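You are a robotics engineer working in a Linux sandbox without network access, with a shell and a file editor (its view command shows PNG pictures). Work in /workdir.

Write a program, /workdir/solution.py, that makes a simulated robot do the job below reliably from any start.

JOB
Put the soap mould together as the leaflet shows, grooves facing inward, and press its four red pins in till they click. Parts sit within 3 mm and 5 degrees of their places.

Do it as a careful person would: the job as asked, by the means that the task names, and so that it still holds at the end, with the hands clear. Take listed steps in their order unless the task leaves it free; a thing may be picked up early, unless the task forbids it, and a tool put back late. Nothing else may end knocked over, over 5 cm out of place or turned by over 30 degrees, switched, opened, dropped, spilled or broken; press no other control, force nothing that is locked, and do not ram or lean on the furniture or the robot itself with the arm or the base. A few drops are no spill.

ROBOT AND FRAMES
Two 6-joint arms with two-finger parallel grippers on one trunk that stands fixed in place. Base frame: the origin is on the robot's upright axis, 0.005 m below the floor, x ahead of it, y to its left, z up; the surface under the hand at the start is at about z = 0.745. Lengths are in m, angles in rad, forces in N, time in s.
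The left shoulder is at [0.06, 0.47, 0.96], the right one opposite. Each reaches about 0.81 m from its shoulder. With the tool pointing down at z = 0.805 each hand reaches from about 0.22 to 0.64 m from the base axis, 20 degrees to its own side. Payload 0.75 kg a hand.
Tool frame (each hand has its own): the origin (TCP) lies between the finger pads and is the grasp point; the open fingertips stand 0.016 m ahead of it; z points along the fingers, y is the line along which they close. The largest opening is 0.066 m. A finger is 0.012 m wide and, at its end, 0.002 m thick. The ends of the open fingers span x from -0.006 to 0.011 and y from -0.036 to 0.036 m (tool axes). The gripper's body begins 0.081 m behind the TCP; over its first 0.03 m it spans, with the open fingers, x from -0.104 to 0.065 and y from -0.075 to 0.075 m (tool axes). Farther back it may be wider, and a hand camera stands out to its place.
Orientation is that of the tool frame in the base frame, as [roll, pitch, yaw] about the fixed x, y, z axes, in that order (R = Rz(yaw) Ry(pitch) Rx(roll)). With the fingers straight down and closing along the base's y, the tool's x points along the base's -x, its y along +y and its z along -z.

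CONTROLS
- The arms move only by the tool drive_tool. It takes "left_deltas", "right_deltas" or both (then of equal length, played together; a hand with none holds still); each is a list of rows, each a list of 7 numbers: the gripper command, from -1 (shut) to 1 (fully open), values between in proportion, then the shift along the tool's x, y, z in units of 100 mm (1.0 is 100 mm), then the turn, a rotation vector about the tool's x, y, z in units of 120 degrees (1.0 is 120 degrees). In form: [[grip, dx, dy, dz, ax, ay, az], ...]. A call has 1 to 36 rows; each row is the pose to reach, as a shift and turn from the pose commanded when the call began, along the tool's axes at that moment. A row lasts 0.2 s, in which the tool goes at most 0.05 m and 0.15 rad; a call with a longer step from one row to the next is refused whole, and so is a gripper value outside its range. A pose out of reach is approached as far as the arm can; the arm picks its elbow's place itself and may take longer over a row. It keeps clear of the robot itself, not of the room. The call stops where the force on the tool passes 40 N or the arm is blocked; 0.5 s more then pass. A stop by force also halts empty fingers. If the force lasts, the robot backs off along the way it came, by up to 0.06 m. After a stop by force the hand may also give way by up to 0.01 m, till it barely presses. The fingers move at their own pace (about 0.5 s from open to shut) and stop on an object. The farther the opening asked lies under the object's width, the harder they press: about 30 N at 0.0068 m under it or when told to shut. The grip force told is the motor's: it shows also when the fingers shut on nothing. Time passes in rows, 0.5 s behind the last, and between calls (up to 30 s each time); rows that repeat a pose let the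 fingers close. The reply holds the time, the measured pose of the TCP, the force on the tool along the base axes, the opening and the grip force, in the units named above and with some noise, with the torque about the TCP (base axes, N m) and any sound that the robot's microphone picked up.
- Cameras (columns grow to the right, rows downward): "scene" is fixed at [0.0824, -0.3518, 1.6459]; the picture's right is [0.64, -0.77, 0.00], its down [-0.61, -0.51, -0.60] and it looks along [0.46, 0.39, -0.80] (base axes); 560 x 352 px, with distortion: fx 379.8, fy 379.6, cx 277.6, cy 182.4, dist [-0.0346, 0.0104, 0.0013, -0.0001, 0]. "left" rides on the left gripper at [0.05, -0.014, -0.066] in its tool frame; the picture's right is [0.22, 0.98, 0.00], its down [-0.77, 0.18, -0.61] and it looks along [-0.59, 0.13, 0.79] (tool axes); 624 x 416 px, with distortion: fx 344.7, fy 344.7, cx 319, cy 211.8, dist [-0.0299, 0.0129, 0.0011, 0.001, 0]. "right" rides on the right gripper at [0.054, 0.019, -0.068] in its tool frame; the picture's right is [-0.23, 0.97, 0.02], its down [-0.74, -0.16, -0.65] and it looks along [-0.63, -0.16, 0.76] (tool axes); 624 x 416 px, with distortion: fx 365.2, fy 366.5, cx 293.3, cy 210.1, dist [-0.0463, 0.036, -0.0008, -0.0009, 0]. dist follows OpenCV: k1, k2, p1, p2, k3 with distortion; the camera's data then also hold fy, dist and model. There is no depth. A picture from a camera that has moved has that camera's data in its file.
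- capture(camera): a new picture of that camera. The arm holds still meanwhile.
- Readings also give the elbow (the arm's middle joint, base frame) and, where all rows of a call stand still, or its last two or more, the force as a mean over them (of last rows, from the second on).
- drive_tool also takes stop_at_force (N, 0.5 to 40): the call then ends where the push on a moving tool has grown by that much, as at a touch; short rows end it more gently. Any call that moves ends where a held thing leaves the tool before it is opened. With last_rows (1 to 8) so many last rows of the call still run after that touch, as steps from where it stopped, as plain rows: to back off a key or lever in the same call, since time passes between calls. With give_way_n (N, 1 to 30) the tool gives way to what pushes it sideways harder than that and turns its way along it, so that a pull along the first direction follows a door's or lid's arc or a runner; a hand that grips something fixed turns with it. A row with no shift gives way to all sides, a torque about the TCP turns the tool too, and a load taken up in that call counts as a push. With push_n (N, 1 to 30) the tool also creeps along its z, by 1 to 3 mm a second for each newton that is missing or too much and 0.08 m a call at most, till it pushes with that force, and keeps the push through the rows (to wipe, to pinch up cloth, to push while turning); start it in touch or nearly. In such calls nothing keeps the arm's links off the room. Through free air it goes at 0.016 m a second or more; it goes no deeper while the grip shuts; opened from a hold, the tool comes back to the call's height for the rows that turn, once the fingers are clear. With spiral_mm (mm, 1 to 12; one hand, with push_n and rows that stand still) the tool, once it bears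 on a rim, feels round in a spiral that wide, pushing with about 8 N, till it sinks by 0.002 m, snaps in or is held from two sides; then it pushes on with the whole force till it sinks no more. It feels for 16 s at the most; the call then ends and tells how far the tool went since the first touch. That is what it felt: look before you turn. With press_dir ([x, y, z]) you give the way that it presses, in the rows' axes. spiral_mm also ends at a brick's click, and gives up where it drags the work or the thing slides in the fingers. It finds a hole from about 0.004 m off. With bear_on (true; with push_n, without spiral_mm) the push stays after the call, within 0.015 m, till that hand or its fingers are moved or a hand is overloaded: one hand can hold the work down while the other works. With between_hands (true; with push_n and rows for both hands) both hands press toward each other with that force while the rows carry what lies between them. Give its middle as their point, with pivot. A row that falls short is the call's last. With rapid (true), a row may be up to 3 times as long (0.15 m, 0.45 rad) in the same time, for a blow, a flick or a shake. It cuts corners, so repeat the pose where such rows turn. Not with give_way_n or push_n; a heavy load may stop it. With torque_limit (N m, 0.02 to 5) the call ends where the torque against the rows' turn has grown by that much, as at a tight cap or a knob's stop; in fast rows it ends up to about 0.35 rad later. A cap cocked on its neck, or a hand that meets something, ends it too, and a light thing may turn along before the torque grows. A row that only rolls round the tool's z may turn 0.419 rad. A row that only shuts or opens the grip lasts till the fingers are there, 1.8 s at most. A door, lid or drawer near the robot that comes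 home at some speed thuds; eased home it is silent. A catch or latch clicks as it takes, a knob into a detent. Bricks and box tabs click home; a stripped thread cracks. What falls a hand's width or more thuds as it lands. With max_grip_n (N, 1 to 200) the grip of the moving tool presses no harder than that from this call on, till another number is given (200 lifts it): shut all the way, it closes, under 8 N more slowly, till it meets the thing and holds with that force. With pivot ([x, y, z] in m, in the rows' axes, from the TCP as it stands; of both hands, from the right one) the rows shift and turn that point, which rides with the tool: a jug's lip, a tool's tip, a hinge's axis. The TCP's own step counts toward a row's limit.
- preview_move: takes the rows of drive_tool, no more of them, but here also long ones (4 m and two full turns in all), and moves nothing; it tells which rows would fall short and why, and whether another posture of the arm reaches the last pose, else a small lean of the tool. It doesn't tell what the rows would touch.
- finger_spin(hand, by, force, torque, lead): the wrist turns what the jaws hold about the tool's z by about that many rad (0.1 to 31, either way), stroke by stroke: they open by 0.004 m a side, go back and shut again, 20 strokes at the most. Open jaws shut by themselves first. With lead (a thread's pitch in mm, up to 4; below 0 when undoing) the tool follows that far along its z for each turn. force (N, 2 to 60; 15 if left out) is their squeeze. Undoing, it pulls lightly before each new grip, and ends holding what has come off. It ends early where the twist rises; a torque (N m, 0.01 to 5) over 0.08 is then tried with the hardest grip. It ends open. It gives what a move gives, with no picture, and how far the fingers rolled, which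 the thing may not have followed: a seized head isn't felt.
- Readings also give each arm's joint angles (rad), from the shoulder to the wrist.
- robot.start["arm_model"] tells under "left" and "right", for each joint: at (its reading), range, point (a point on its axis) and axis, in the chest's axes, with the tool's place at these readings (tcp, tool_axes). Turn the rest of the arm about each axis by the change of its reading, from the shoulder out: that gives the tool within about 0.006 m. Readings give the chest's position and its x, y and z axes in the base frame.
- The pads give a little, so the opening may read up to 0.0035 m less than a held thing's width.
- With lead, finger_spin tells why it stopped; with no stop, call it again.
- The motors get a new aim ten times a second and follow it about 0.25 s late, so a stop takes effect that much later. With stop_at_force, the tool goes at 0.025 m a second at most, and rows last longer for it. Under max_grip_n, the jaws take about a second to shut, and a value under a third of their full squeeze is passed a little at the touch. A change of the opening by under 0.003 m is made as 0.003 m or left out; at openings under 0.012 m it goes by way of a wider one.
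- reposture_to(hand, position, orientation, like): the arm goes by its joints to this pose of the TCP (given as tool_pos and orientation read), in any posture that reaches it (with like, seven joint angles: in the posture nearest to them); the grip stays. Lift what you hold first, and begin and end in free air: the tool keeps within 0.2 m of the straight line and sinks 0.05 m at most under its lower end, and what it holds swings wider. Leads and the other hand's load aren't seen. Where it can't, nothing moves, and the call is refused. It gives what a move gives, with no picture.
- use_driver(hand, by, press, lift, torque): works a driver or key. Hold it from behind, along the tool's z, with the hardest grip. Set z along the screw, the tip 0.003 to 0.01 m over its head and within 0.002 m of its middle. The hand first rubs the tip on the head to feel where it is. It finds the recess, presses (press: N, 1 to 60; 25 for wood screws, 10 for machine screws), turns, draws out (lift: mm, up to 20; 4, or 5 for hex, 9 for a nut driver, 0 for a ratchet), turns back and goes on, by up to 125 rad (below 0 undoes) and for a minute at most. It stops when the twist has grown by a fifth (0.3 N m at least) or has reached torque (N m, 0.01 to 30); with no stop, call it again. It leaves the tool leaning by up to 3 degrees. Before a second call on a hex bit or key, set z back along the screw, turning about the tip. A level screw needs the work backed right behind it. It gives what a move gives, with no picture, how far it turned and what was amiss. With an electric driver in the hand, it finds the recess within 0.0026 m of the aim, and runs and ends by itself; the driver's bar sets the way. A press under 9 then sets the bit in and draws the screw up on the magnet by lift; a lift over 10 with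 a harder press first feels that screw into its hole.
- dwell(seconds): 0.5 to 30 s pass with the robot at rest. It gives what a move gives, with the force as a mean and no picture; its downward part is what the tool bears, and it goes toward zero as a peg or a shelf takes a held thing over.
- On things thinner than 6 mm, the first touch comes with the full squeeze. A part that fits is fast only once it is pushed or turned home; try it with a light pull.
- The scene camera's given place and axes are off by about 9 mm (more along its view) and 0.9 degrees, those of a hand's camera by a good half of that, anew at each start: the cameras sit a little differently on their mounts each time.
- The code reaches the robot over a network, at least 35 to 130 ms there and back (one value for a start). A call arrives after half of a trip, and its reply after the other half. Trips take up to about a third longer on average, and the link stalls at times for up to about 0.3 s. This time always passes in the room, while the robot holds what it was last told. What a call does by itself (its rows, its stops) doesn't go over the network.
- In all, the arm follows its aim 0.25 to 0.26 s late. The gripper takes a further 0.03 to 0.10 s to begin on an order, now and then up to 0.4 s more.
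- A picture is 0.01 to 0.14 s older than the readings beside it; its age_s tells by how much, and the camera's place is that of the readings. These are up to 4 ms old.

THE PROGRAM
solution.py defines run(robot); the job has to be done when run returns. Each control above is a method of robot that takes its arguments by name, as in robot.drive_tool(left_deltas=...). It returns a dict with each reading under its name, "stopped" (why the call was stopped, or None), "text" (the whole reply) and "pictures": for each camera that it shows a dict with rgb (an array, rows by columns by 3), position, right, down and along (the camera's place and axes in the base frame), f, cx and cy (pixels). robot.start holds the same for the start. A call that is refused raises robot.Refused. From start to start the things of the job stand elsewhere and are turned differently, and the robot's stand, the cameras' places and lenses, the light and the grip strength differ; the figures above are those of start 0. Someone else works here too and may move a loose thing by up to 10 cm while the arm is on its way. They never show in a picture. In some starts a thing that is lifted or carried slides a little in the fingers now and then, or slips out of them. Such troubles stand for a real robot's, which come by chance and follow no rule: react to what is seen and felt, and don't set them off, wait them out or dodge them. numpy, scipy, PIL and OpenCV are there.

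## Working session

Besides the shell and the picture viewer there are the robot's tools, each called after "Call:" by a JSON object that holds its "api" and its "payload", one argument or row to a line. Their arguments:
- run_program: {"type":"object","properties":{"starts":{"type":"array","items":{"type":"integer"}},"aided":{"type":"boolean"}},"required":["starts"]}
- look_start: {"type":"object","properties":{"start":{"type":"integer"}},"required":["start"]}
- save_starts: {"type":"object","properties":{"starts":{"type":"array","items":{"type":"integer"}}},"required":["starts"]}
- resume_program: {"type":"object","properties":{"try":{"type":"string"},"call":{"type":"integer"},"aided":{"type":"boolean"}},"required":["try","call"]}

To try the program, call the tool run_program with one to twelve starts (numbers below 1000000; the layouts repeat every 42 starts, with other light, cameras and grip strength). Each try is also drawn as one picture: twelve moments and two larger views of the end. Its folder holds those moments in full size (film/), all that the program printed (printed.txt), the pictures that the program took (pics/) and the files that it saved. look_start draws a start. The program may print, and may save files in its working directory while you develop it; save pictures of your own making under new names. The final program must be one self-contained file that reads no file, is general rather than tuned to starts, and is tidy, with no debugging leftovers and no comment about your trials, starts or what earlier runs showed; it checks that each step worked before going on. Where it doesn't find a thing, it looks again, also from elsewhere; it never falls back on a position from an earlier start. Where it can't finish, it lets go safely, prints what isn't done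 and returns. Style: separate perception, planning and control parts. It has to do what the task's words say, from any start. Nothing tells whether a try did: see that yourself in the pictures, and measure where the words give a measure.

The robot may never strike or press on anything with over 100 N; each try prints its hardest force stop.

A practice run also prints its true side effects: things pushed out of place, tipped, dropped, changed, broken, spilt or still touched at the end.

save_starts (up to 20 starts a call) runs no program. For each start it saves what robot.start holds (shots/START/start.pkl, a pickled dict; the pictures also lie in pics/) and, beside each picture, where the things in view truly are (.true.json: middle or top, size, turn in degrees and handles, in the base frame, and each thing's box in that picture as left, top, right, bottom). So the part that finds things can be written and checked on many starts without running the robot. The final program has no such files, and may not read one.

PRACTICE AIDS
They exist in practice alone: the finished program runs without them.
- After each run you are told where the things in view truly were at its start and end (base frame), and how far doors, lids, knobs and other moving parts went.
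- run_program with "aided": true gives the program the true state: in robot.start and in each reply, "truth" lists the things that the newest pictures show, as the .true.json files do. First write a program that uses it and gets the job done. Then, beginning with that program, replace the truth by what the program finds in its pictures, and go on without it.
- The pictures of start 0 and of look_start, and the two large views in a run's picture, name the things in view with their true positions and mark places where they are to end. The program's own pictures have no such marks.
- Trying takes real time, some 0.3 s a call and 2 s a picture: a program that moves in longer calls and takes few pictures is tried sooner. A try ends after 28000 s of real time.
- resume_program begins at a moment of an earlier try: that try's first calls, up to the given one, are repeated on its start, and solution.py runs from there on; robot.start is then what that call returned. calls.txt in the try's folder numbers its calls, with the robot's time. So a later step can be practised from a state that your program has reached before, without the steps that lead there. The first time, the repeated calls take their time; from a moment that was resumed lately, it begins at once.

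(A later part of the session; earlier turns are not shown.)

```bash
cd /workdir && cat src/g_planning.py src/h_routes.py
```

```text
# ==================================================================================================
# Planning: ways through free air, and places to look from
# ==================================================================================================

ELBOW_ROOM = 0.025  # kept from everything in free air
JOINT_PACE = np.array([1.6, 1.6, 1.3, 1.0, 1.0, 1.0])  # relative time that a radian takes


def travel(start, goal):
    return length((goal - start) * JOINT_PACE)


def gap_between(first, second):
    """The gap between two sets of balls, or between each pair of many."""
    (a, a_radii), (b, b_radii) = first, second
    squares = (a * a).sum(-1)[..., :, None] + (b * b).sum(-1)[..., None, :] - 2 * a @ b.swapaxes(-1, -2)
    return (np.sqrt(np.abs(squares)) - a_radii[:, None] - b_radii).min((-1, -2))


def rooms(bench, arm, joints):
    """In each of these postures, the room to the things, over the table and to the other arm."""
    balls = arm.balls(joints, loaded=True)
    aloft = (balls[0][..., 2] - balls[1]).min(-1) - bench.table - WALL_HEIGHT * MM  # over things unknown
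    apart = gap_between(balls, bench.other(arm).balls(loaded=True))
    return np.stack([bench.clearance(*balls), aloft, apart], -1)


def joint_path(corners, step):
    legs = [np.linspace(a, b, int(travel(a, b) / step) + 2)[1:] for a, b in zip(corners, corners[1:])]
    return np.vstack([corners[0], *legs])


def plan_transit(bench, arm, goal):
    """Postures by way of which the arm gets to the goal without touching anything, or None."""
    start, lift = arm.joints, np.array([0, -1, 0, 0, 0, 0])
    ends, vias = rooms(bench, arm, np.array([start, goal])), [[]]
    for amount in (0.08, 0.16, 0.3, 0.5):
        first, last = start + amount * lift, goal + amount * lift
        vias += [[first], [last], [(first + last) / 2], [first, last]]
        for waist in (start[0], goal[0], 0):
            vias.append([first, np.r_[waist, REST[1:3], (start + goal)[3:] / 2], last])
    scatter = np.random.default_rng(0).normal(size=(40, 6)) * [0.3, 0.3, 0.3, 0.6, 0.4, 0.6]
    vias += [[start + 0.1 * lift, (start + goal) / 2 + 0.3 * lift + s, goal + 0.1 * lift] for s in scatter]
    tools = arm.tool(np.array([start, goal]))
    exits = arm.solve(np.array([tools @ shift(z=-0.07), shift(-0.05, 0, 0.05) @ tools, shift(z=0.07) @ tools]))
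    vias += [[first, last] for first in (start, *exits[:, 0]) for last in (*exits[:, 1], goal)]
    vias += [[first, REST + 1.5 * s, last] for first, last in exits[:2] for s in scatter]
    ways = [np.array([start, *(np.clip(q, JOINT_LOW, JOINT_HIGH) for q in via), goal]) for via in vias]
    for way in sorted(ways, key=lambda way: travel(way[:-1], way[1:]).sum()):
        path = joint_path(way, 0.06)
        needed = (ends[:, None] + 0.06 * travel(way[[0, -1], None], path)[..., None]).min(0)
        if (rooms(bench, arm, path) > np.minimum(needed, ELBOW_ROOM) - 0.003).all():
            return way
    return None


def plan_retreat(bench, arm):
    """The pose to which an open hand draws back from the other hand's load."""
    angle, distance = grid(np.arange(-45, 46, 15) * DEG, (0.05, 0.07, 0.09, 0.11)).T
    goals, halfway = (arm.tool() @ shift(far * np.sin(angle), 0, -far * np.cos(angle))
                      for far in (distance, distance / 3))
    other, postures = bench.other(arm), arm.solve(goals)
    free = np.minimum(rooms(bench, arm, postures).min(1), ELBOW_ROOM)
    free += np.minimum(gap_between(arm.balls(arm.solve(halfway)), other.balls()), 0.01)
    merit = free + np.minimum(joint_margin(postures), 0.05) - 0.01 * np.abs(angle) - 0.05 * distance
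    return goals[merit.argmax()]


def viewpoints(arm, target, distances, slants):
    """Postures from which the camera has the target in the part of its picture that is free."""
    bearings = [(distance, slant, azimuth) for distance in distances for slant in np.multiply(slants, DEG)
                for azimuth in np.linspace(0, 2 * np.pi, int(24 * np.sin(slant)) + 1, endpoint=False)]
    distance, slant, azimuth = np.array(bearings).T[..., None]
    cameras = (shift(*target) @ turn("z", azimuth) @ turn("y", slant + np.pi) @ shift(z=-distance)
               @ turn("z", np.arange(0, 360, 20) * DEG) @ turn("x", -0.25))
    joints = arm.solve(cameras.reshape(-1, 4, 4) @ inverse(arm.eye))
    return joints[joint_margin(joints) > 0.1]


def first_free(bench, arm, postures, others=()):
    """The first of these postures that has room, also when the other arm takes some other postures."""
    other, blocked = bench.other(arm), []
    for batch in np.array_split(postures, len(postures) // 40 + 1):
        x, y, _ = arm.tool(batch)[:, :3, 3].T
        free = (rooms(bench, arm, batch).min(1) > 1.2 * ELBOW_ROOM) & (x < 0.72) & (np.abs(y) < 0.6)
        for joints in others:
            free &= gap_between(arm.balls(batch), other.balls(joints, loaded=True)) > ELBOW_ROOM
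        for posture in batch[free]:
            if all(travel(posture, each) > 0.8 for each in blocked):
                if not other.load or plan_transit(bench, arm, posture) is not None:
                    return posture
                blocked.append(posture)
    raise Setback(f"the {arm.side} hand finds no place to look from")


def plan_look(bench, arm, target, distance, earlier=()):
    """A handy posture to look down on a target, from another direction than the earlier views."""
    postures = viewpoints(arm, target, (distance, 1.3 * distance), (0, 12, 24, 36, 48))
    sight = arm.camera(postures)[:, :3, 3] - target
    cost = 0.3 * travel(arm.joints, postures) - 3 * unit(sight)[:, 2] + 2 * length(sight) / distance
    for view in earlier:
        cost += 4 * np.maximum(0.55 - length(unit(sight) - unit(view.pose[:3, 3] - target)), 0)
    return first_free(bench, arm, postures[np.argsort(cost + 2 * bench.whim(len(cost)))])


def levers(points, pivot):
    """How each point moves (3 x 6) with a twist about the pivot."""
    return np.array([np.c_[np.eye(3), np.cross(point - pivot, np.eye(3))] for point in points])


def plan_watch(bench, arm, others, part=None):
    """A posture from which to measure best where a part is; by default, the other hand's load.

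    The other arm will take the given postures; the first of them is the one that matters most.
    """
    holder, lens = bench.other(arm), View(arm.picture, [arm], arm)
    part = part or Part(holder.load.kind, holder.tool(others[0]) @ holder.hold, holder.load.scale)
    scene = [other for other in bench.resting if other is not part]
    rows = part.shape.outline(np.array([1.0, 0, 1]))
    rows = rows[np.linspace(0, len(rows) - 1, 36).astype(int)]
    points, tangents = apply(part.pose, rows[:, :3] * part.scale), rows[:, 3:6] @ part.pose[:3, :3].T
    postures = viewpoints(arm, part.middle, (0.15, 0.19, 0.24, 0.3, 0.38), (15, 30, 42, 54, 64, 73))
    cameras = arm.camera(postures)
    local, rays = apply(inverse(cameras), points), cameras[:, None, :3, 3] - points
    pixels, directions, distances = lens.pixels(local), unit(rays), length(rays)
    shows = np.all([lens.shows(pixels + step) for step in grid((-12, 12), (-12, 12))], 0)
    for centre, radius in zip(*holder.balls(others[0])):
        along = np.clip((directions * (centre - points)).sum(-1), 0, distances)
        shows &= length(points + along[..., None] * directions - centre) > 1.15 * radius
    for k, point in enumerate(points):
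        shows[:, k] &= cast_rays(point, directions[:, k], scene)[0] > distances[:, k]
    normals = np.cross(tangents, directions) * (shows / (0.002 * distances))[..., None]
    slopes = np.einsum("nka,kai->nki", normals, levers(points, part.pose[:3, 3]))
    prior = hold_spread(holder.tool(others[0]), part)
    covariance = np.linalg.inv(slopes.swapaxes(1, 2) @ slopes + np.linalg.inv(prior))
    marks = levers(apply(part.pose, part.marks[:-1]), part.pose[:3, 3]) * [[1], [1], [0.6]]
    variance = np.einsum("mai,nij,maj->nm", marks, covariance, marks, optimize=True)
    sight = directions.mean(1)
    grazing = np.maximum(0.5 - np.abs(sight @ part.pose[:3, 1]), 0) * (part.kind != "pin")
    grazing += 1.5 * np.maximum(0.42 - sight[:, 2], 0)  # against the room's edges
    grazing += 3 * np.maximum(0.62 - sight[:, 2], 0) * (part.kind == "long divider")  # white on white
    cost = np.sqrt(variance.max(1)) / MM + 0.025 * travel(arm.joints, postures) + grazing - 0.4 * shows.mean(1)
    posture = first_free(bench, arm, postures[np.argsort(cost + 2 * bench.whim(len(cost)))], others)
    k = np.argmin(length(postures - posture)); note(" watcher", np.sqrt(variance[k].max()) / MM, shows[k].mean(), rays[k].mean(0) @ part.pose[:3, :3] / MM)  #DBG
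    return posture


def plan_calibration(bench, arm, count):
    """Postures that show the base and together tell most about the arm's errors, in a handy order."""
    middle = bench.base.middle
    postures = viewpoints(arm, middle, (0.2, 0.27, 0.36), (0, 15, 30, 45))
    centres, radii = arm.balls(postures)
    safe = (centres[..., 2] - radii).min(1) > bench.table + 0.11
    safe &= (apply(inverse(bench.base.pose), centres)[..., 1] + radii).max(1) < 0.1
    postures = postures[safe & (np.abs(postures[:, 3]) < 1.6)]
    postures = postures[rooms(bench, arm, postures).min(1) > 0.05]
    errors, cameras = arm.errors, arm.camera(postures)
    changed = [motion @ cameras for motion in (*shift(*0.03 * np.eye(3)), turn("z", 0.03))]
    changed.append(frame(cameras[:, :3, :3], middle + 1.03 * (cameras[:, :3, 3] - middle)))
    for change in np.diag(ERROR_SPREAD):
        arm.set_errors(errors + change)
        changed.append(arm.camera(postures))
    arm.set_errors(errors)
    slopes = [offset(poses, cameras) / np.repeat(CAMERA_SLACK, 3) for poses in changed]
    gains = np.einsum("ink,jnk,n->nij", slopes, slopes, 0.25 / length(cameras[:, :3, 3] - middle))
    known, chosen = np.eye(len(slopes)), []
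    for _ in range(count):
        worth = np.linalg.slogdet(known + gains)[1]
        worth[chosen] = -np.inf
        chosen.append(worth.argmax())
        known += gains[chosen[-1]]
    chosen.sort(key=lambda k: postures[k, 5])
    trip = [postures[chosen.pop(0)]]
    while chosen:
        trip.append(postures[chosen.pop(travel(trip[-1], postures[chosen]).argmin())])
    return trip
# ==================================================================================================
# Planning: grasps, and the route of a part from the table to its seat
# ==================================================================================================

HOVER = 0.06  # how far over a grasp or a seat the straight moves begin
HAND_OVER_COST, PUT_DOWN_COST = 4.0, 4.5
LEANS = np.array([0, 4, 7, 10, 13]) * DEG  # a long wall let go at such a lean settles upright
SHAFT_HOLDS = 32, 22  # where a pin may be taken by its shaft, in mm from its point
FINGER_LEVELS = np.array([16, 12, 8, 4, 0, -5, -10, -16, -23, -32, -42, -52]) * MM


@dataclass
class Grasps:
    """Ways to hold a part: the TCP's poses in the part's frame, the widths gripped, and costs."""
    poses: np.ndarray
    widths: np.ndarray
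    costs: np.ndarray

    def __getitem__(self, index):
        return Grasps(self.poses[index], self.widths[index], self.costs[index])


def bar_grasps(part):
    """Grasps over any long edge or face of a wall or divider, tilted along its length."""
    size_x, size_y, size_z = part.size
    places = span(size_x / 2 - (0.032 if "wall" in part.kind else 0.014), 0.014)
    tilts = -41, -35, -27, -15, 0, 15, 27, 35, 41
    across = grid(places, tilts, (0, 180), [0], (0.021, 0.014), [size_y], [size_z])
    below = grid(span(0.04, 0.04), (-50, -25, 0, 25, 50), (0, 180), [180], [0.015], [size_y], [size_z])
    flat = grid(span(0.04, 0.04), (-20, 0, 20), (0, 180), (-90, 90), [min(size_y, 0.011)], [size_z], [size_y])
    place, tilt, flip, roll, depth, width, height = np.vstack([across, below, flat]).T
    poses = (shift(place, 0, size_z / 2) @ turn("x", roll * DEG) @ shift(z=height / 2 - depth)
             @ turn("y", np.pi + tilt * DEG) @ turn("z", flip * DEG) @ shift(z=-FINGERTIP))
    lever = 0.055 if "wall" in part.kind else 0.06
    return Grasps(poses, width, (place / lever) ** 2 + (tilt / 50) ** 2 + 0.7 * (depth < 0.02))


def pin_grasps(part):
    """Grasps on the head, which serve to set the pin, and on the shaft, which serve to pass it on."""
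    heights = np.array([PIN_LENGTH - HEAD_LENGTH / 2, *SHAFT_HOLDS]) * MM * part.scale
    height, tilt, flip, roll = grid(heights, (0, 25, 40, 48, 54, 60, 72, 85, 100, 115, 130), (0, 180),
                                    (0, 90, 180, 270)).T
    head = height == heights[0]
    poses = (shift(z=height) @ turn("z", roll * DEG) @ turn("y", np.pi + tilt * DEG) @ turn("z", flip * DEG)
             @ shift(z=np.where(head, 0.005, 0.0035) - FINGERTIP))
    return Grasps(poses, 2 * np.where(head, HEAD_RADIUS, PIN_RADIUS) * MM * part.scale, 1.0 * ~head)


def grasps_of(part):
    return pin_grasps(part) if part.kind == "pin" else bar_grasps(part)


def grasp_of(arm):
    """The grasp by which an arm holds its load."""
    return Grasps(inverse(arm.hold)[None], np.array([arm.opening + 0.002]), np.zeros(1))


def shortage(value, enough, least):
    """A cost that grows to 1 as a value falls from enough to the least that will do."""
    return np.where(value < least, np.inf, (np.maximum(enough - value, 0) / (enough - least)) ** 2)


def reach_costs(arm, tools, margin):
    """Costs of the postures for these tool poses and for hovering over them."""
    costs = [shortage(joint_margin(arm.solve(shift(z=z) @ tools)), 0.35, margin) for z in (0, HOVER + 0.03)]
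    return 1.5 * np.maximum(*costs)


def stretch_costs(arm, tools):
    """Costs of fine work at these tool poses: the straighter the arm, the less sure its moves."""
    return 21 * shortage(arm.solve(tools)[..., 2], 1.1, 0.36)


def body_costs(bench, arm, tools, least, ignore=()):
    centres, radii = arm.balls(arm.solve(tools))
    body = slice(2 * len(FINGER_BALLS), None)
    return shortage(bench.clearance(centres[:, body], radii[body], ignore), 0.022, least)


def lowest_tip(tools, openings):
    """The height of the lowest corner of the fingertips."""
    _, half_width, _, thickness = FINGER[0]
    up = tools[..., 2, :]
    return (up[..., 3] + FINGERTIP * up[..., 2] - half_width * np.abs(up[..., 0])
            - (openings / 2 + thickness) * np.abs(up[..., 1]))


def finger_room(bench, tools, openings, ignore, levels=FINGER_LEVELS):
    """How far the fingers stay from the things near them as they come straight down to these poses."""
    points = finger_points(0, levels).reshape(-1, 3)
    outward = np.outer(np.repeat([0.5, -0.5], len(points) // 2), [0, 1, 0])
    points = apply(tools, points + openings[:, None, None] * outward)
    points = np.concatenate([points + [0, 0, z] for z in (0, 0.008, 0.02, 0.035)], 1)
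    return bench.clearance(points, 0, ignore, table=False)


def pick_variants(part):
    """The poses, from where a part rests, into which the closing fingers may turn it; and their costs."""
< truncated lines 275-307 >
...ariant @ grasps.poses
        costs = extra + reach_costs(arm, tools, 0.1) + shortage(-np.abs(tools[:, 2, 1]), -0.1, -0.75)
        costs += 3 * shortage(lowest_tip(tools, grasps.widths + 0.008) - bench.table, 0.001, -0.0045)
        if (left := costs < table.min(0)).any():
            costs[left] += body_costs(bench, arm, tools[left], 0.005)
        if (left := costs < table.min(0)).any():
            table[k, left] = costs[left] + pick_openings(bench, part, tools[left], grasps.widths[left])[1]
    return table


def seat_variants(part):
    """The poses, from its seat, in which a part may be let go; and their costs."""
    if part.kind == "long wall":
        edge = shift(y=part.size[1] / 2)
        off_liner = shift(y=-(0.1 + LINER[2] * np.tan(LEANS)) * MM)
        return off_liner @ edge @ turn("x", -LEANS) @ inverse(edge), (LEANS > 0) + (LEANS / (8 * DEG)) ** 2
    steps = {"short wall": 1, "pin": 24}.get(part.kind, 2)
    return turn("z", np.arange(steps) * 2 * np.pi / steps), np.zeros(steps)


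def place_costs(bench, arm, part, index, grasps, margin=0.1):
    """Costs (variants x grasps) of setting a part into a seat."""
    variants, extra = seat_variants(part)
    proud = shift(z=0.006 * (part.kind == "pin"))
    tools = ((proud @ bench.seat_pose(part.kind, index) @ variants)[:, None] @ grasps.poses).reshape(-1, 4, 4)
    costs = np.where(tools[:, 2, 2] < -0.35, np.repeat(extra, len(grasps.poses)) + 1 + tools[:, 2, 2], np.inf)
    if (left := np.isfinite(costs)).any():
        costs[left] += reach_costs(arm, tools[left], margin) + stretch_costs(arm, tools[left])
    if (left := np.isfinite(costs)).any():
        costs[left] += body_costs(bench, arm, tools[left], 0.06 * margin)
    if (left := np.isfinite(costs)).any():
        openings = np.tile(grasps.widths, len(variants))[left] + 0.012
        costs[left] += shortage(finger_room(bench, tools[left], openings, [part]), 0.008, 0.035 * margin)
    return costs.reshape(len(variants), -1)


def plan_press(bench, pin):
    """The arm, and its pose, with the edge of its shut fingertips on a pin's head."""
    azimuth, tilt, flip = grid(np.arange(0, 360, 15), np.arange(8, 62, 4), (0, 180)).T * DEG
    tools = (shift(*pin.top) @ turn("z", azimuth) @ turn("y", np.pi - tilt)
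             @ shift(-FINGER[0, 1], 0, -FINGERTIP) @ turn("z", flip))
    home = shift(z=-bench.misses(pin)[0, 2]) @ tools
    costs = np.array([reach_costs(arm, tools, 0.08) + body_costs(bench, arm, home, 0.004, [pin])
                      + 2 * tilt ** 2 + bench.whim(len(tools)) for arm in bench.arms])
    if not np.isfinite(costs.min()):
        raise Setback("no hand reaches the pin's head")
    hand, k = np.unravel_index(costs.argmin(), costs.shape)
    return bench.arms[hand], tools[k]


def meeting_poses(bench, part):
    """Poses between the arms at which a part may change hands."""
    angles = grid(np.arange(0, 360, 30), (-90, -45, 0, 45, 90), np.arange(0, 360, 45)) * DEG
    angles = angles[(np.abs(angles[:, 1]) < 1) | (angles[:, 2] == 0)]
    attitudes = turn("z", angles[:, 0]) @ turn("y", angles[:, 1]) @ turn("x", angles[:, 2])
    places = shift(*grid([0.38], (-0.07, 0.07), [bench.table + 0.17]).T)
    return (places[:, None] @ attitudes @ shift(z=-part.size[2] / 2)).reshape(-1, 4, 4)


def meeting_costs(bench, arm, grasps, poses):
    """Costs (grasps x poses) of holding a part at meeting poses, and of drawing back from them."""
    tools = poses @ grasps.poses[:, None]
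    costs = np.where(tools[..., 2, 2] < 0.15, 1 + tools[..., 2, 2], np.inf)
    for back in (0, HOVER):
        left = np.isfinite(costs)
        costs[left] += shortage(joint_margin(arm.solve(tools[left] @ shift(z=-back))), 0.5, 0.2)
    hand, left = arm.hand_balls(0.04), np.isfinite(costs)
    lowest = (apply(tools[left], hand[:, :3])[..., 2] - hand[:, 3]).min(1)
    costs[left] += shortage(lowest - bench.table, 0.12, 0.06)
    return costs


def hand_over_costs(bench, part, giver, given, taken):
    """Costs (given x taken grasps) of passing a part to the other hand."""
    poses, hands, ease = meeting_poses(bench, part), [], []
    for arm, grasps in ((giver, given), (bench.other(giver), taken)):
        balls = np.array([arm.hand_balls(width + 0.014) for width in grasps.widths])
        hands.append((apply(grasps.poses, balls[..., :3]), balls[0, :, 3]))
        ease.append(meeting_costs(bench, arm, grasps, poses))
    gaps = np.array([gap_between((centres, hands[0][1]), hands[1]) for centres in hands[0][0]])
    best = np.array([(row + ease[1]).min(1) for row in ease[0]])
    return HAND_OVER_COST + 2 * shortage(gaps, 0.03, 0.008) + 0.3 * best


def plan_meeting(bench, giver, grasp):
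    """The pose at which the giver is to hold its load out for the other hand to take it by a grasp."""
    taker, poses = bench.other(giver), meeting_poses(bench, giver.load)
    held = grasp_of(giver)
    costs = meeting_costs(bench, giver, held, poses)[0] + meeting_costs(bench, taker, grasp[None], poses)[0]
    giving, taking = giver.solve(poses @ held.poses), taker.solve(poses @ grasp.poses)
    costs += 0.15 * (travel(giver.joints, giving) + travel(taker.joints, taking)) + 0.5 * (1 - poses[:, 2, 2])
    for k in np.argsort(costs)[:np.isfinite(costs).sum()]:
        balls = giver.balls(giving[k]), taker.balls(taking[k], grasp.widths + 0.014)
        free = min(bench.clearance(*giver.balls(giving[k], loaded=True)), bench.clearance(*balls[1]))
        if gap_between(*balls) > 0.004 and free > ELBOW_ROOM:
            return poses[k]
    raise Setback("the hands find no place to meet")


def resting_places(bench, part):
    """Poses in which a part may be put down on a free part of the table, and their costs."""
    x, y, yaw = grid(np.arange(0.26, 0.68, 0.05), np.arange(-0.42, 0.6, 0.06), np.arange(0, 360, 30)).T
    poses, balls = shift(x, y, bench.table) @ turn("z", yaw * DEG), part.balls()
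    if part.kind == "pin":
        poses = poses @ shift(z=PIN_RADIUS * MM) @ turn("y", np.pi / 2 - PIN_SLOPE)
    gaps = bench.clearance(apply(poses, balls[:, :3]), balls[:, 3], table=False)
    insets = np.array([min(map(bench.inset, marks)) for marks in apply(poses, part.marks)])
    costs = 3 * shortage(gaps, 0.08, 0.025) + 3 * shortage(insets, 0.1, 0.04) + bench.whim(len(poses))
    best = np.argsort(costs)[:400]
    return poses[best], costs[best] + PUT_DOWN_COST


def table_costs(bench, arm, tools, widths):
    """Costs of holding a part by these tool poses while it rests on a free part of the table."""
    costs = 3 * shortage(lowest_tip(tools, widths + 0.008) - bench.table, 0.001, -0.003)
    costs += shortage(-tools[..., 2, 2], 0.7, 0.4)
    left = np.isfinite(costs)
    costs[left] += reach_costs(arm, tools[left], 0.1)
    return costs


def plan_put_down(bench, arm, poses, costs):
    """The cost and the tool's pose for putting its load down at the best of some resting places."""
    part, rolls = arm.load, np.arange(0, 360, 15 if arm.load.kind == "pin" else 90) * DEG
    if part.kind == "pin":
        variants, extra = turn("z", rolls), 0
    else:
        heights = np.abs(turn("x", rolls)[:, 2, :3]) @ part.size / 2
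        variants = shift(z=heights) @ turn("x", rolls) @ shift(z=-heights[0])
        extra = 30 * (rolls != 0) + 60 * ("divider" in part.kind)
    tools = poses[:, None] @ variants @ inverse(arm.hold)
    costs = costs[:, None] + extra + table_costs(bench, arm, tools, arm.opening)
    if (left := np.isfinite(costs)).any():
        costs[left] += body_costs(bench, arm, tools[left], 0.005)
    return costs.min(), tools.reshape(-1, 4, 4)[costs.argmin()]


def plan_lay_aside(bench, arm):
    """The tool's pose for putting down a load that is not wanted now."""
    cost, tool = plan_put_down(bench, arm, *resting_places(bench, arm.load))
    if not np.isfinite(cost):
        raise Setback(f"there is no room to put the {arm.load.kind} down")
    return tool


@dataclass
class Step:
    """The next thing to do with a part, and the cost of its whole route to a seat."""
    cost: float
    target: object  # a grasp, a pose of the tool or the index of a seat
    action: str
    arm: Arm
    part: Part


class Router:
    """Plans by which hands, grasps and halts on the table the parts of one kind go to their seats."""

    def __init__(self, bench, kind):
        self.bench, self.sample = bench, Part(kind, np.eye(4), bench.base.scale)
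        grasps, (left, right) = grasps_of(self.sample), bench.arms
        self.grasps = {arm: grasps[arm.clears(self.sample, grasps.poses)] for arm in bench.arms}
        passes = hand_over_costs(bench, self.sample, left, self.grasps[left], self.grasps[right])
        self.passes = {left: passes, right: passes.T}

    def onward(self, index, places, handling):
        """The costs of going on to a seat: from each hand's grasps, and from each resting place."""
        bench, held, own = self.bench, {}, {}
        for arm, grasps in self.grasps.items():
            own[arm] = grasps.costs + 2 * bench.whim(len(grasps.costs))
            held[arm] = own[arm] + place_costs(bench, arm, self.sample, index, grasps).min(0)
        for arm in bench.arms * 3:
            resting = places + np.min([(handling[each] + held[each]).min(1) for each in bench.arms], 0)
            passed = (self.passes[arm] + held[bench.other(arm)]).min(1)
            halted = np.inf if "divider" in self.sample.kind else (handling[arm] + resting[:, None]).min(0)
            held[arm] = np.minimum(held[arm], own[arm] + np.minimum(passed, halted))
        return held, resting

    def steps_in_hand(self, arm, index, held, poses, resting):
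        bench, part, other = self.bench, arm.load, self.bench.other(arm)
        passed = hand_over_costs(bench, part, arm, grasp_of(arm), self.grasps[other])[0] + held[other]
        fitted = place_costs(bench, arm, part, index, grasp_of(arm), 0.03).min()
        return [Step(fitted + 2 * arm.failures ** 2, index, "fit", arm, part),
                Step(passed.min() + arm.failures ** 2, self.grasps[other][passed.argmin()], "hand over", arm, part),
                Step(*plan_put_down(bench, arm, poses, resting), "put down", arm, part)]

    def next_step(self, seats):
        """Shares the parts out among the open seats, and gives the step to begin with."""
        bench, kind, table = self.bench, self.sample.kind, []
        poses, places = resting_places(bench, self.sample)
        handling = {arm: table_costs(bench, arm, poses[:, None] @ grasps.poses, grasps.widths)
                    for arm, grasps in self.grasps.items()}
        onward = [self.onward(index, places, handling) for index in seats]
        for arm in [arm for arm in bench.arms if arm.load]:
            table.append([self.steps_in_hand(arm, index, held, poses, resting)
                          for index, (held, resting) in zip(seats, onward)])
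        for part in [part for part in bench.loose if part.kind == kind]:
            picks = {arm: pick_costs(bench, arm, part, grasps).min(0) for arm, grasps in self.grasps.items()}
            totals = [{arm: picks[arm] + held[arm] for arm in picks} for held, _ in onward]
            table.append([[Step(costs.min(), self.grasps[arm][costs.argmin()], "pick", arm, part)
                           for arm, costs in total.items()] for total in totals])
        table = [[min(steps, key=lambda step: step.cost) for steps in row] for row in table]
        costs = np.reshape([[min(step.cost, 999) for step in row] for row in table], (-1, len(seats)))
        note(" costs", costs)  #DBG
        ranked = [(table[j][k].action == "pick", k * ("long" in kind), costs[j, k], j, k)
                  for j, k in zip(*linear_sum_assignment(costs)) if costs[j, k] < 999]
        if not ranked or min(ranked)[0] and any(arm.load for arm in bench.arms):
            raise Setback(f"there is no way to put in a {kind}")
        *_, j, k = min(ranked)
        return table[j][k]


# ==================================================================================================
# Planning: drawing the base a few centimetres nearer where its far side is hard to reach
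# ==================================================================================================

DRAW_COST = 3.0
DRAW_LIMIT = 0.04  # how far the base's middle may end from where it stood
FRICTION_RADIUS = 0.15  # the distance from the base's middle at which the table's friction acts


def far_side_cost(bench):
    wall = Part("long wall", np.eye(4), bench.base.scale)
    grasps = grasps_of(wall)
    usable = [(arm, grasps[arm.clears(wall, grasps.poses)]) for arm in bench.arms]
    return min((place_costs(bench, arm, wall, 0, own) + own.costs).min() for arm, own in usable)


def drawn(base, hook, distance):
    """The base's pose after a point on it has been drawn some way toward the robot."""
    lever = np.array([-hook[1], hook[0]]) / FRICTION_RADIUS
    slide = np.linalg.solve(np.eye(2) + np.outer(lever, lever), [0, -distance])
    return base.pose @ shift(*slide) @ turn("z", lever @ slide / FRICTION_RADIUS)


def plan_hook(bench, arm, hook):
    """The tool's pose, and its cost, with the shut fingertips on the board just behind the liner."""
    azimuth, tilt, roll = grid(np.arange(-90, 91, 15), np.arange(15, 60, 5), np.arange(0, 360, 15)).T * DEG
    tools = turn("z", azimuth) @ turn("y", np.pi - tilt) @ turn("z", roll) @ shift(z=-FINGERTIP)
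    tools = shift(*apply(bench.base.pose, hook + [0, 0.014, 0])) @ shift(z=-lowest_tip(tools, 0)) @ tools
    costs = reach_costs(arm, tools, 0.1) + body_costs(bench, arm, tools, 0.008)
    costs += 8 * (tools[:, :3, 2] @ bench.base.pose[:3, 1]) ** 2
    return tools[costs.argmin()], costs.min()


def plan_draw(bench):
    """The arm, its pose, the point on the liner's far edge and the distance to draw it; or None."""
    base, pose = bench.base, bench.base.pose
    best, least = None, far_side_cost(bench)
    gaps = np.array([part.gap_to(base) for part in bench.loose])
    note("far side", least)  #DBG
    for along in span(0.09, 0.03) if least > DRAW_COST else ():
        hook = np.array([along, LINER[1] / 2 * MM, BOARD[2] * MM]) * base.scale
        tool, strain, arm = min(((*plan_hook(bench, arm, hook), arm) for arm in bench.arms), key=lambda plan: plan[1])
        for distance in np.arange(0.012, 0.06, 0.007):
            base.pose = drawn(base, hook, distance)
            stray = offset(base.pose, bench.home)
            if length(stray[:2]) < DRAW_LIMIT and abs(stray[5]) < 20 * DEG:
                crowding = np.minimum(gaps, 0.012) - [part.gap_to(base) for part in bench.loose]
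                cost = DRAW_COST + 0.2 * strain + far_side_cost(bench) + (crowding.max(initial=0) / 0.008) ** 2
                if cost < least:
                    best, least = (arm, tool, hook, distance), cost
            base.pose = pose
    note("draw", least, *((best[0].side, best[1][:3, 2], best[2] / MM, best[3] / MM) if best else ()))  #DBG
    return best
```

```bash
cd /workdir && sed -n 95,135p src/h_routes.py && cat src/i_driver.py
```

```text
def pick_variants(part):
    """The poses, from where a part rests, into which the closing fingers may turn it; and their costs."""
    if part.kind == "pin":
        swivels, leans = np.vstack([grid([0], (0, -15, 15, -28, 28, -40, 40)),
                                    grid((-20, 20, -35, 35), (0, -12, 12))]).T * DEG
        pivot = inverse(part.pose) @ shift(*apply(part.pose, [0, 0, np.mean(SHAFT_HOLDS) * MM]))
        rolls = turn("z", np.arctan2(part.pose[2, 1], part.pose[2, 0]) + leans)
        return pivot @ turn("z", swivels) @ inverse(pivot) @ rolls, 4 * np.abs(leans) + 15 * np.abs(swivels)
    leans = np.array([0, -8, 8, -15, 15, -22, 22] if "wall" in part.kind else [0, -4, 4, -8, 8]) * DEG
    pivot = shift(z=part.size[2] / 2) @ shift(*0.008 * part.pose[2, :3])
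    return pivot @ turn("x", leans) @ inverse(pivot), 2 * (leans != 0) + (leans / (8 * DEG)) ** 2


def pick_openings(bench, part, tools, widths):
    """For each grasp, the opening that best clears the part and its neighbours, and a cost."""
    margins, costs = np.array([0.007, 0.005, 0.0035, 0.0025]), []
    if part.kind == "pin":  # only its shaft swivels surely
        skew = np.abs(tools[:, :3, 1] @ part.pose[:3, 2])
        barred, widths = (skew > 0.1) & (widths > 0.01), widths + 0.026 * skew
    else:
        barred, widths = False, widths + 0.012 * np.abs(tools[:, 2, 1])
    for margin in margins:
        tips = finger_room(bench, tools, widths + 2 * margin, [part], FINGER_LEVELS[:1])
        flanks = finger_room(bench, tools, widths + 2 * margin, [part])
        costs.append(3 * shortage(margin, 0.007, 0.002) + 4 * shortage(tips, 0.006, 0)
                     + 6 * shortage(flanks, 0.004, -0.003 if part.kind == "pin" else -0.009))
    return widths + 2 * margins[np.argmin(costs, 0)], np.where(barred, np.inf, np.min(costs, 0))


def pick_costs(bench, arm, part, grasps):
    """Costs (variants x grasps) of picking a part up; a variant is tried only where it may be better."""
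    variants, extras = pick_variants(part)
    table = np.full((len(variants), len(grasps.poses)), np.inf)
    for k, (variant, extra) in enumerate(zip(variants, extras)):
        tools = part.pose @ variant @ grasps.poses
        costs = extra + reach_costs(arm, tools, 0.1) + shortage(-np.abs(tools[:, 2, 1]), -0.1, -0.75)
        costs += 3 * shortage(lowest_tip(tools, grasps.widths + 0.008) - bench.table, 0.001, -0.0045)
        if (left := costs < table.min(0)).any():
            costs[left] += body_costs(bench, arm, tools[left], 0.005)
# ==================================================================================================
# Control: driving the soft arms. A joint moves only once its command leads it by more than its
# play. Pure shifts are carried out precisely; turns are not, and very small ones are left out.
# ==================================================================================================

ROW_SHIFT, ROW_TURN = 0.1, 120 * DEG  # the units of drive_tool
LEAST_TURN = 0.011
FREE_PACE, LOADED_PACE, SLOW_PACE = (0.042, 0.13), (0.036, 0.12), (0.012, 0.06)  # most in one row
JOINT_GRAIN = np.array([0.6, 0.8, 1.0, 1.2, 1.2, 1.2]) * 1e-3  # the least motion that shows
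SAG = np.array([0, -10, 5, 2, -5, 0]) * 1e-3  # the lead that bears the arm's weight
PLAY = np.array([4.2, 27.5, 6.3, 2.3, 2.3, 3.0]) * 1e-3  # the shoulder's is per metre of reach
STIFFNESS = np.array([90, 290, 200, 55, 75, 40])  # N m per rad
EASE = np.array([0.6, 0.85, 0.5, 0, 0, 0])  # the share of its play by which an idle joint may be led
DOUBT = 0.006  # how far the record of a joint's command may be out
DRAG_DOWN, WALL_WEIGHT = 2.3, 0.9  # N, as they show at the wrist


def read_joints(reading, side):
    """Joint angles that agree with the tool's reading and, where that is coarse, with their own."""
    tcp = frame(Rotation.from_euler("xyz", reading[f"{side}_orientation"]).as_matrix(),
                np.subtract(reading[f"{side}_tool_pos"], SHOULDER[side]))
    joints = solve_joints(tcp)
    misfit = np.copysign(np.delete(reading[f"{side}_joint angles"], 2), joints) - joints
    slopes = (solve_joints(nudge(tcp, 1e-6 * np.eye(6)[3:])) - joints) / 1e-6
    return joints + np.linalg.solve(slopes @ slopes.T + np.eye(3), slopes @ misfit) @ slopes


def play(joints):
    return PLAY * [1, length(link_frames(joints)[3][:2, 3]), 1, 1, 1, 1]


def gauge(pose, tolerances):
    """Turns twists into multiples of some tolerances along and about a pose's axes, in mm and mrad."""
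    return np.kron(np.eye(2), pose[:3, :3].T) / np.array(tolerances)[:, None] / MM


def within_reach(arm, tools):
    """Whether the arm can take these poses, at a pinch."""
    return joint_margin(arm.solve(tools)) > min(joint_margin(arm.joints) - 0.02, -0.08)


class Driver:
    """Turns joint paths into rows for drive_tool, and keeps the arms' models up to date."""

    def __init__(self, robot):
        self.robot, self.arms = robot, []
        for side in SIDES:
            tool = shift(*SHOULDER[side]) @ link_frames(read_joints(robot.start, side))[-1]
            picture = robot.capture(camera=side)["pictures"][side]
            self.arms.append(Arm(side, inverse(tool) @ camera_pose(picture), picture))
        self.push, self.clicks = {}, 0
        self.take_in(robot.start)
        self.command = {arm: arm.joints - SAG for arm in self.arms}
        self.jaws = {arm: FULL_OPENING for arm in self.arms}
        self.drift = {}  # by how much the record has been amended, for an arm that is hemmed in

    def take_in(self, reading):
        self.reading = {key: value for key, value in reading.items() if key != "pictures"}  #DBG
        self.clicks += any(sound in reading.get("text", "") for sound in ("snap", "click"))
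        for arm in self.arms:
            arm.joints, arm.opening = read_joints(reading, arm.side), reading[f"{arm.side}_opening"]
            wrist = apply(arm.tool(), [0, 0, -WRIST_TO_TCP])
            wrench = np.r_[reading[f"{arm.side}_ft_force"], reading[f"{arm.side}_wrist_torque"]]
            torque = -arm.jacobian(wrist)[:, 1] @ wrench
            self.push[arm] = torque / length(wrist[:2] - arm.mount[:2, 3]) - DRAG_DOWN
            if arm.load:
                arm.load.pose = arm.tool() @ arm.hold
                self.push[arm] += WALL_WEIGHT * ("wall" in arm.load.kind)

    def capture(self, arm=None):
        name = arm.side if arm else "scene"
        return View(self.robot.capture(camera=name)["pictures"][name], self.arms, arm)

    def send(self, arm, commands, **options):
        """Plays joint commands, one to a row; tells whether all of them ran."""
        start, stopped = arm.joints, False
        for first in range(0, len(commands), 36):
            origin = link_frames(self.command[arm] + SAG)[-1]
            poses = link_frames(np.array(commands[first:first + 36]) + SAG)[-1]
            rows = offset(inverse(origin) @ poses, np.eye(4))
            for row, previous in zip(rows, [np.zeros(6), *rows]):
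                if length(row[3:] - previous[3:]) < LEAST_TURN:
                    row[3:] = previous[3:]
            grip = np.full(len(rows), np.clip(2 * self.jaws[arm] / FULL_OPENING - 1, -1, 1))
            deltas = np.c_[grip, rows[:, :3] / ROW_SHIFT, rows[:, 3:] / ROW_TURN]
            try:
                reply = self.robot.drive_tool(**{f"{arm.side}_deltas": deltas.tolist()}, **options)
            except self.robot.Refused as refusal:
                raise Setback(f"the {arm.side} arm refused a move") from refusal
            self.take_in(reply)
            self.command[arm] = solve_joints(origin @ nudge(np.eye(4), rows[-1])) - SAG
            if stopped := bool(reply["stopped"]):
                break
        if stopped:
            self.command[arm] = arm.joints - SAG
        elif self.push[arm] < 1.5:
            self.reckon_command(arm, start, [*commands[:-1], self.command[arm]])
        for hand in self.arms:
            if hand.load and hand.opening < EMPTY_OPENING:
                raise Setback(f"the {hand.load.kind} slipped out of the {hand.side} hand")
        return not stopped

    def reckon_command(self, arm, start, commands):
        """Renews the record of the command from where the joints are and which way they came."""
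        expected, width, motion = start, play(arm.joints), arm.joints - start
        for command in commands:
            expected = np.clip(expected, command - width, command + width)
        unforeseen = (expected == start) & (np.abs(motion) > 2.5 * JOINT_GRAIN)
        lead = np.where(unforeseen, np.sign(motion) * width, commands[-1] - expected)
        amendment = arm.joints + lead - commands[-1]
        if arm in self.drift:
            amendment = np.clip(self.drift[arm] + amendment, -DOUBT, DOUBT) - self.drift[arm]
            self.drift[arm] += amendment
        self.command[arm] = commands[-1] + amendment

    def hem_in(self, arm, hemmed=True):
        """Notes whether the tool may be held back by what it touches, so that trims don't wind it up."""
        if hemmed:
            self.drift.setdefault(arm, np.zeros(6))
        else:
            self.drift.pop(arm, None)

    def rows(self, arm, commands, pace):
        """Thins a path of joint commands out to as few rows as the pace allows."""
        commands = joint_path([self.command[arm], *commands], 0.008)
        poses = link_frames(commands)[-1]
        steps = offset(poses[1:], poses[:-1])
        time = np.r_[0, np.cumsum((length(steps.reshape(-1, 2, 3)) / pace).max(1))]
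        count = int(time[-1]) + 1
        return [*commands[np.searchsorted(time, np.arange(1, count) * time[-1] / count)], commands[-1]]

    def transit(self, arm, way):
        self.hem_in(arm, False)
        rows = self.rows(arm, way[1:], LOADED_PACE if arm.load else FREE_PACE)
        if not self.send(arm, rows + rows[-1:]) or travel(arm.joints, way[-1]) > 0.25:
            raise Setback(f"the {arm.side} arm was stopped on its way")

    def glide(self, arm, goal, pace=SLOW_PACE, **options):
        """Takes up the joints' play, then moves the tool along a straight line."""
        twist = offset(goal, arm.tool())
        count = int(max(length(twist[:3]) / pace[0], length(twist[3:]) / pace[1])) + 1
        path = nudge(arm.tool(), np.linspace(0, twist, count + 1)[1:])
        if not within_reach(arm, path).all():
            raise Setback(f"the {arm.side} arm cannot reach that far")
        commands, reached = [self.command[arm]], arm.joints
        for joints in arm.solve(path):
            moving = np.abs(joints - reached) > JOINT_GRAIN
            lead = np.sign(joints - reached) * play(joints)
            for aim in (reached, joints) if len(commands) == 1 else (joints,):
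                commands.append(np.where(moving, aim + lead, commands[-1]))
            reached = np.where(moving, joints, reached)
        return self.send(arm, joint_path(commands, 0.14)[1:], **options)

    def best_shift(self, arm, slopes, wanted, guess):
        """The pure shift of the command that does most of what is wanted, and what it leaves undone."""
        joints_per_shift = np.linalg.inv(arm.jacobian(arm.tool()[:3, 3]))[:, :3]
        widths = np.outer((0.8, 1.15), play(arm.joints))[:, None]
        slack = np.clip(self.command[arm] - arm.joints, -play(arm.joints), play(arm.joints))
        present = self.command[arm] - arm.joints + slack * (widths / play(arm.joints) - 1)
        for reach, step in ((0.008, 0.0008), (0.0012, 0.0002)):
            shifts = guess + grid(*[span(reach, step)] * 3)
            leads = present + shifts @ joints_per_shift.T
            left = wanted - (leads - np.clip(leads, -widths, widths)) @ slopes.T
            shrug = np.maximum(widths - leads, 0)[0, :, 1]  # the shoulder is best kept ready to sink
            best = np.argmin((left ** 2).sum(2).mean(0) + length(shifts) / 0.04 + shrug / 0.012)
            guess = shifts[best]
        return guess, left[:, best].mean(0)

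    def best_command(self, arm, slopes, wanted):
        """The command that does what is wanted with the fewest joints, reversed as little as may be."""
        present, width, options = self.command[arm] - arm.joints, play(arm.joints), []
        for used in grid(*[(0, 1)] * 6):
            columns = slopes * used
            change = np.linalg.solve(columns.T @ columns + np.eye(6) / 0.1 ** 2, columns.T @ wanted)
            scatter = 0.3 * JOINT_GRAIN ** 2 + (0.08 * (np.sign(change) * width - present)) ** 2
            cost = np.sum((columns @ change - wanted) ** 2) + (columns ** 2 @ scatter).sum()
            options.append((cost, change))
        change = min(options, key=lambda option: option[0])[1]
        at_ease = np.clip(present, -EASE * width, EASE * width)
        return arm.joints + np.where(change != 0, change + np.sign(change) * width, at_ease)

    def trim(self, arm, point, twist, weights, may_turn=True):
        """Makes up a small twist about a point that rides with the tool, if it can by a pure shift."""
        slopes, wanted = weights @ arm.jacobian(point), weights @ twist
        step, left = self.best_shift(arm, slopes, wanted, twist[:3])
        if not may_turn or np.abs(left).max() < 0.9:
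            note("   shift", step / MM, left)  #DBG
            return self.shift_by(arm, step)
        command = self.best_command(arm, slopes, wanted)
        poses = link_frames(np.array([self.command[arm], command]))[-1]
        rows = self.rows(arm, [command], FREE_PACE)
        if length(offset(*poses)[3:]) < 1.5 * LEAST_TURN:  # so go by a detour within the shoulder's play
            detour = 1.5 * np.copysign(play(arm.joints), arm.joints - command) * np.eye(6)[1]
            rows = [command + detour, command]
        note("   turn", (command - self.command[arm]) * 1e3, len(rows))  #DBG
        return self.send(arm, rows)

    def shift_by(self, arm, step):
        steps = np.linspace(0, step, int(length(step) / 0.005) + 2)[1:]
        pose = link_frames(self.command[arm] + SAG)[-1]
        return self.send(arm, solve_joints(shift(*steps.T) @ pose) - SAG)

    def settle(self, arm, riding, goal, tolerances, tries):
        """Trims a frame that rides with the tool to a goal; tells whether it came near enough."""
        weights = gauge(goal, tolerances)
        for attempt in range(tries + 1):
            pose, patience = arm.tool() @ riding, 1 + 0.5 * attempt / tries
            twist = offset(goal, pose)
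            note("  settle", gauge(goal, np.ones(6)) @ twist, self.push[arm])  #DBG
            if np.abs(weights @ twist).max() < patience:
                return True
            if attempt < tries:
                self.trim(arm, pose[:3, 3], twist, weights / patience)
        return False

    def press(self, arm, point, aim, force):
        """Shifts a point that rides with the tool to an aim, where it is to bear down with a force."""
        slopes = arm.jacobian(point)[:3]
        bend = -force * slopes[2] / STIFFNESS
        lead = bend + np.clip(bend / 0.004, -1, 1) * play(arm.joints)
        return self.shift_by(arm, aim - point + slopes @ (arm.joints + lead - self.command[arm]))

    def drag(self, arm, goal):
        """Commands a pose, however far the tool trails it."""
        return self.send(arm, self.rows(arm, [arm.solve(goal)], (0.003, 0.02)))

    def set_jaws(self, arm, opening, rows=2):
        self.jaws[arm] = opening
        self.send(arm, [self.command[arm]] * rows)
```

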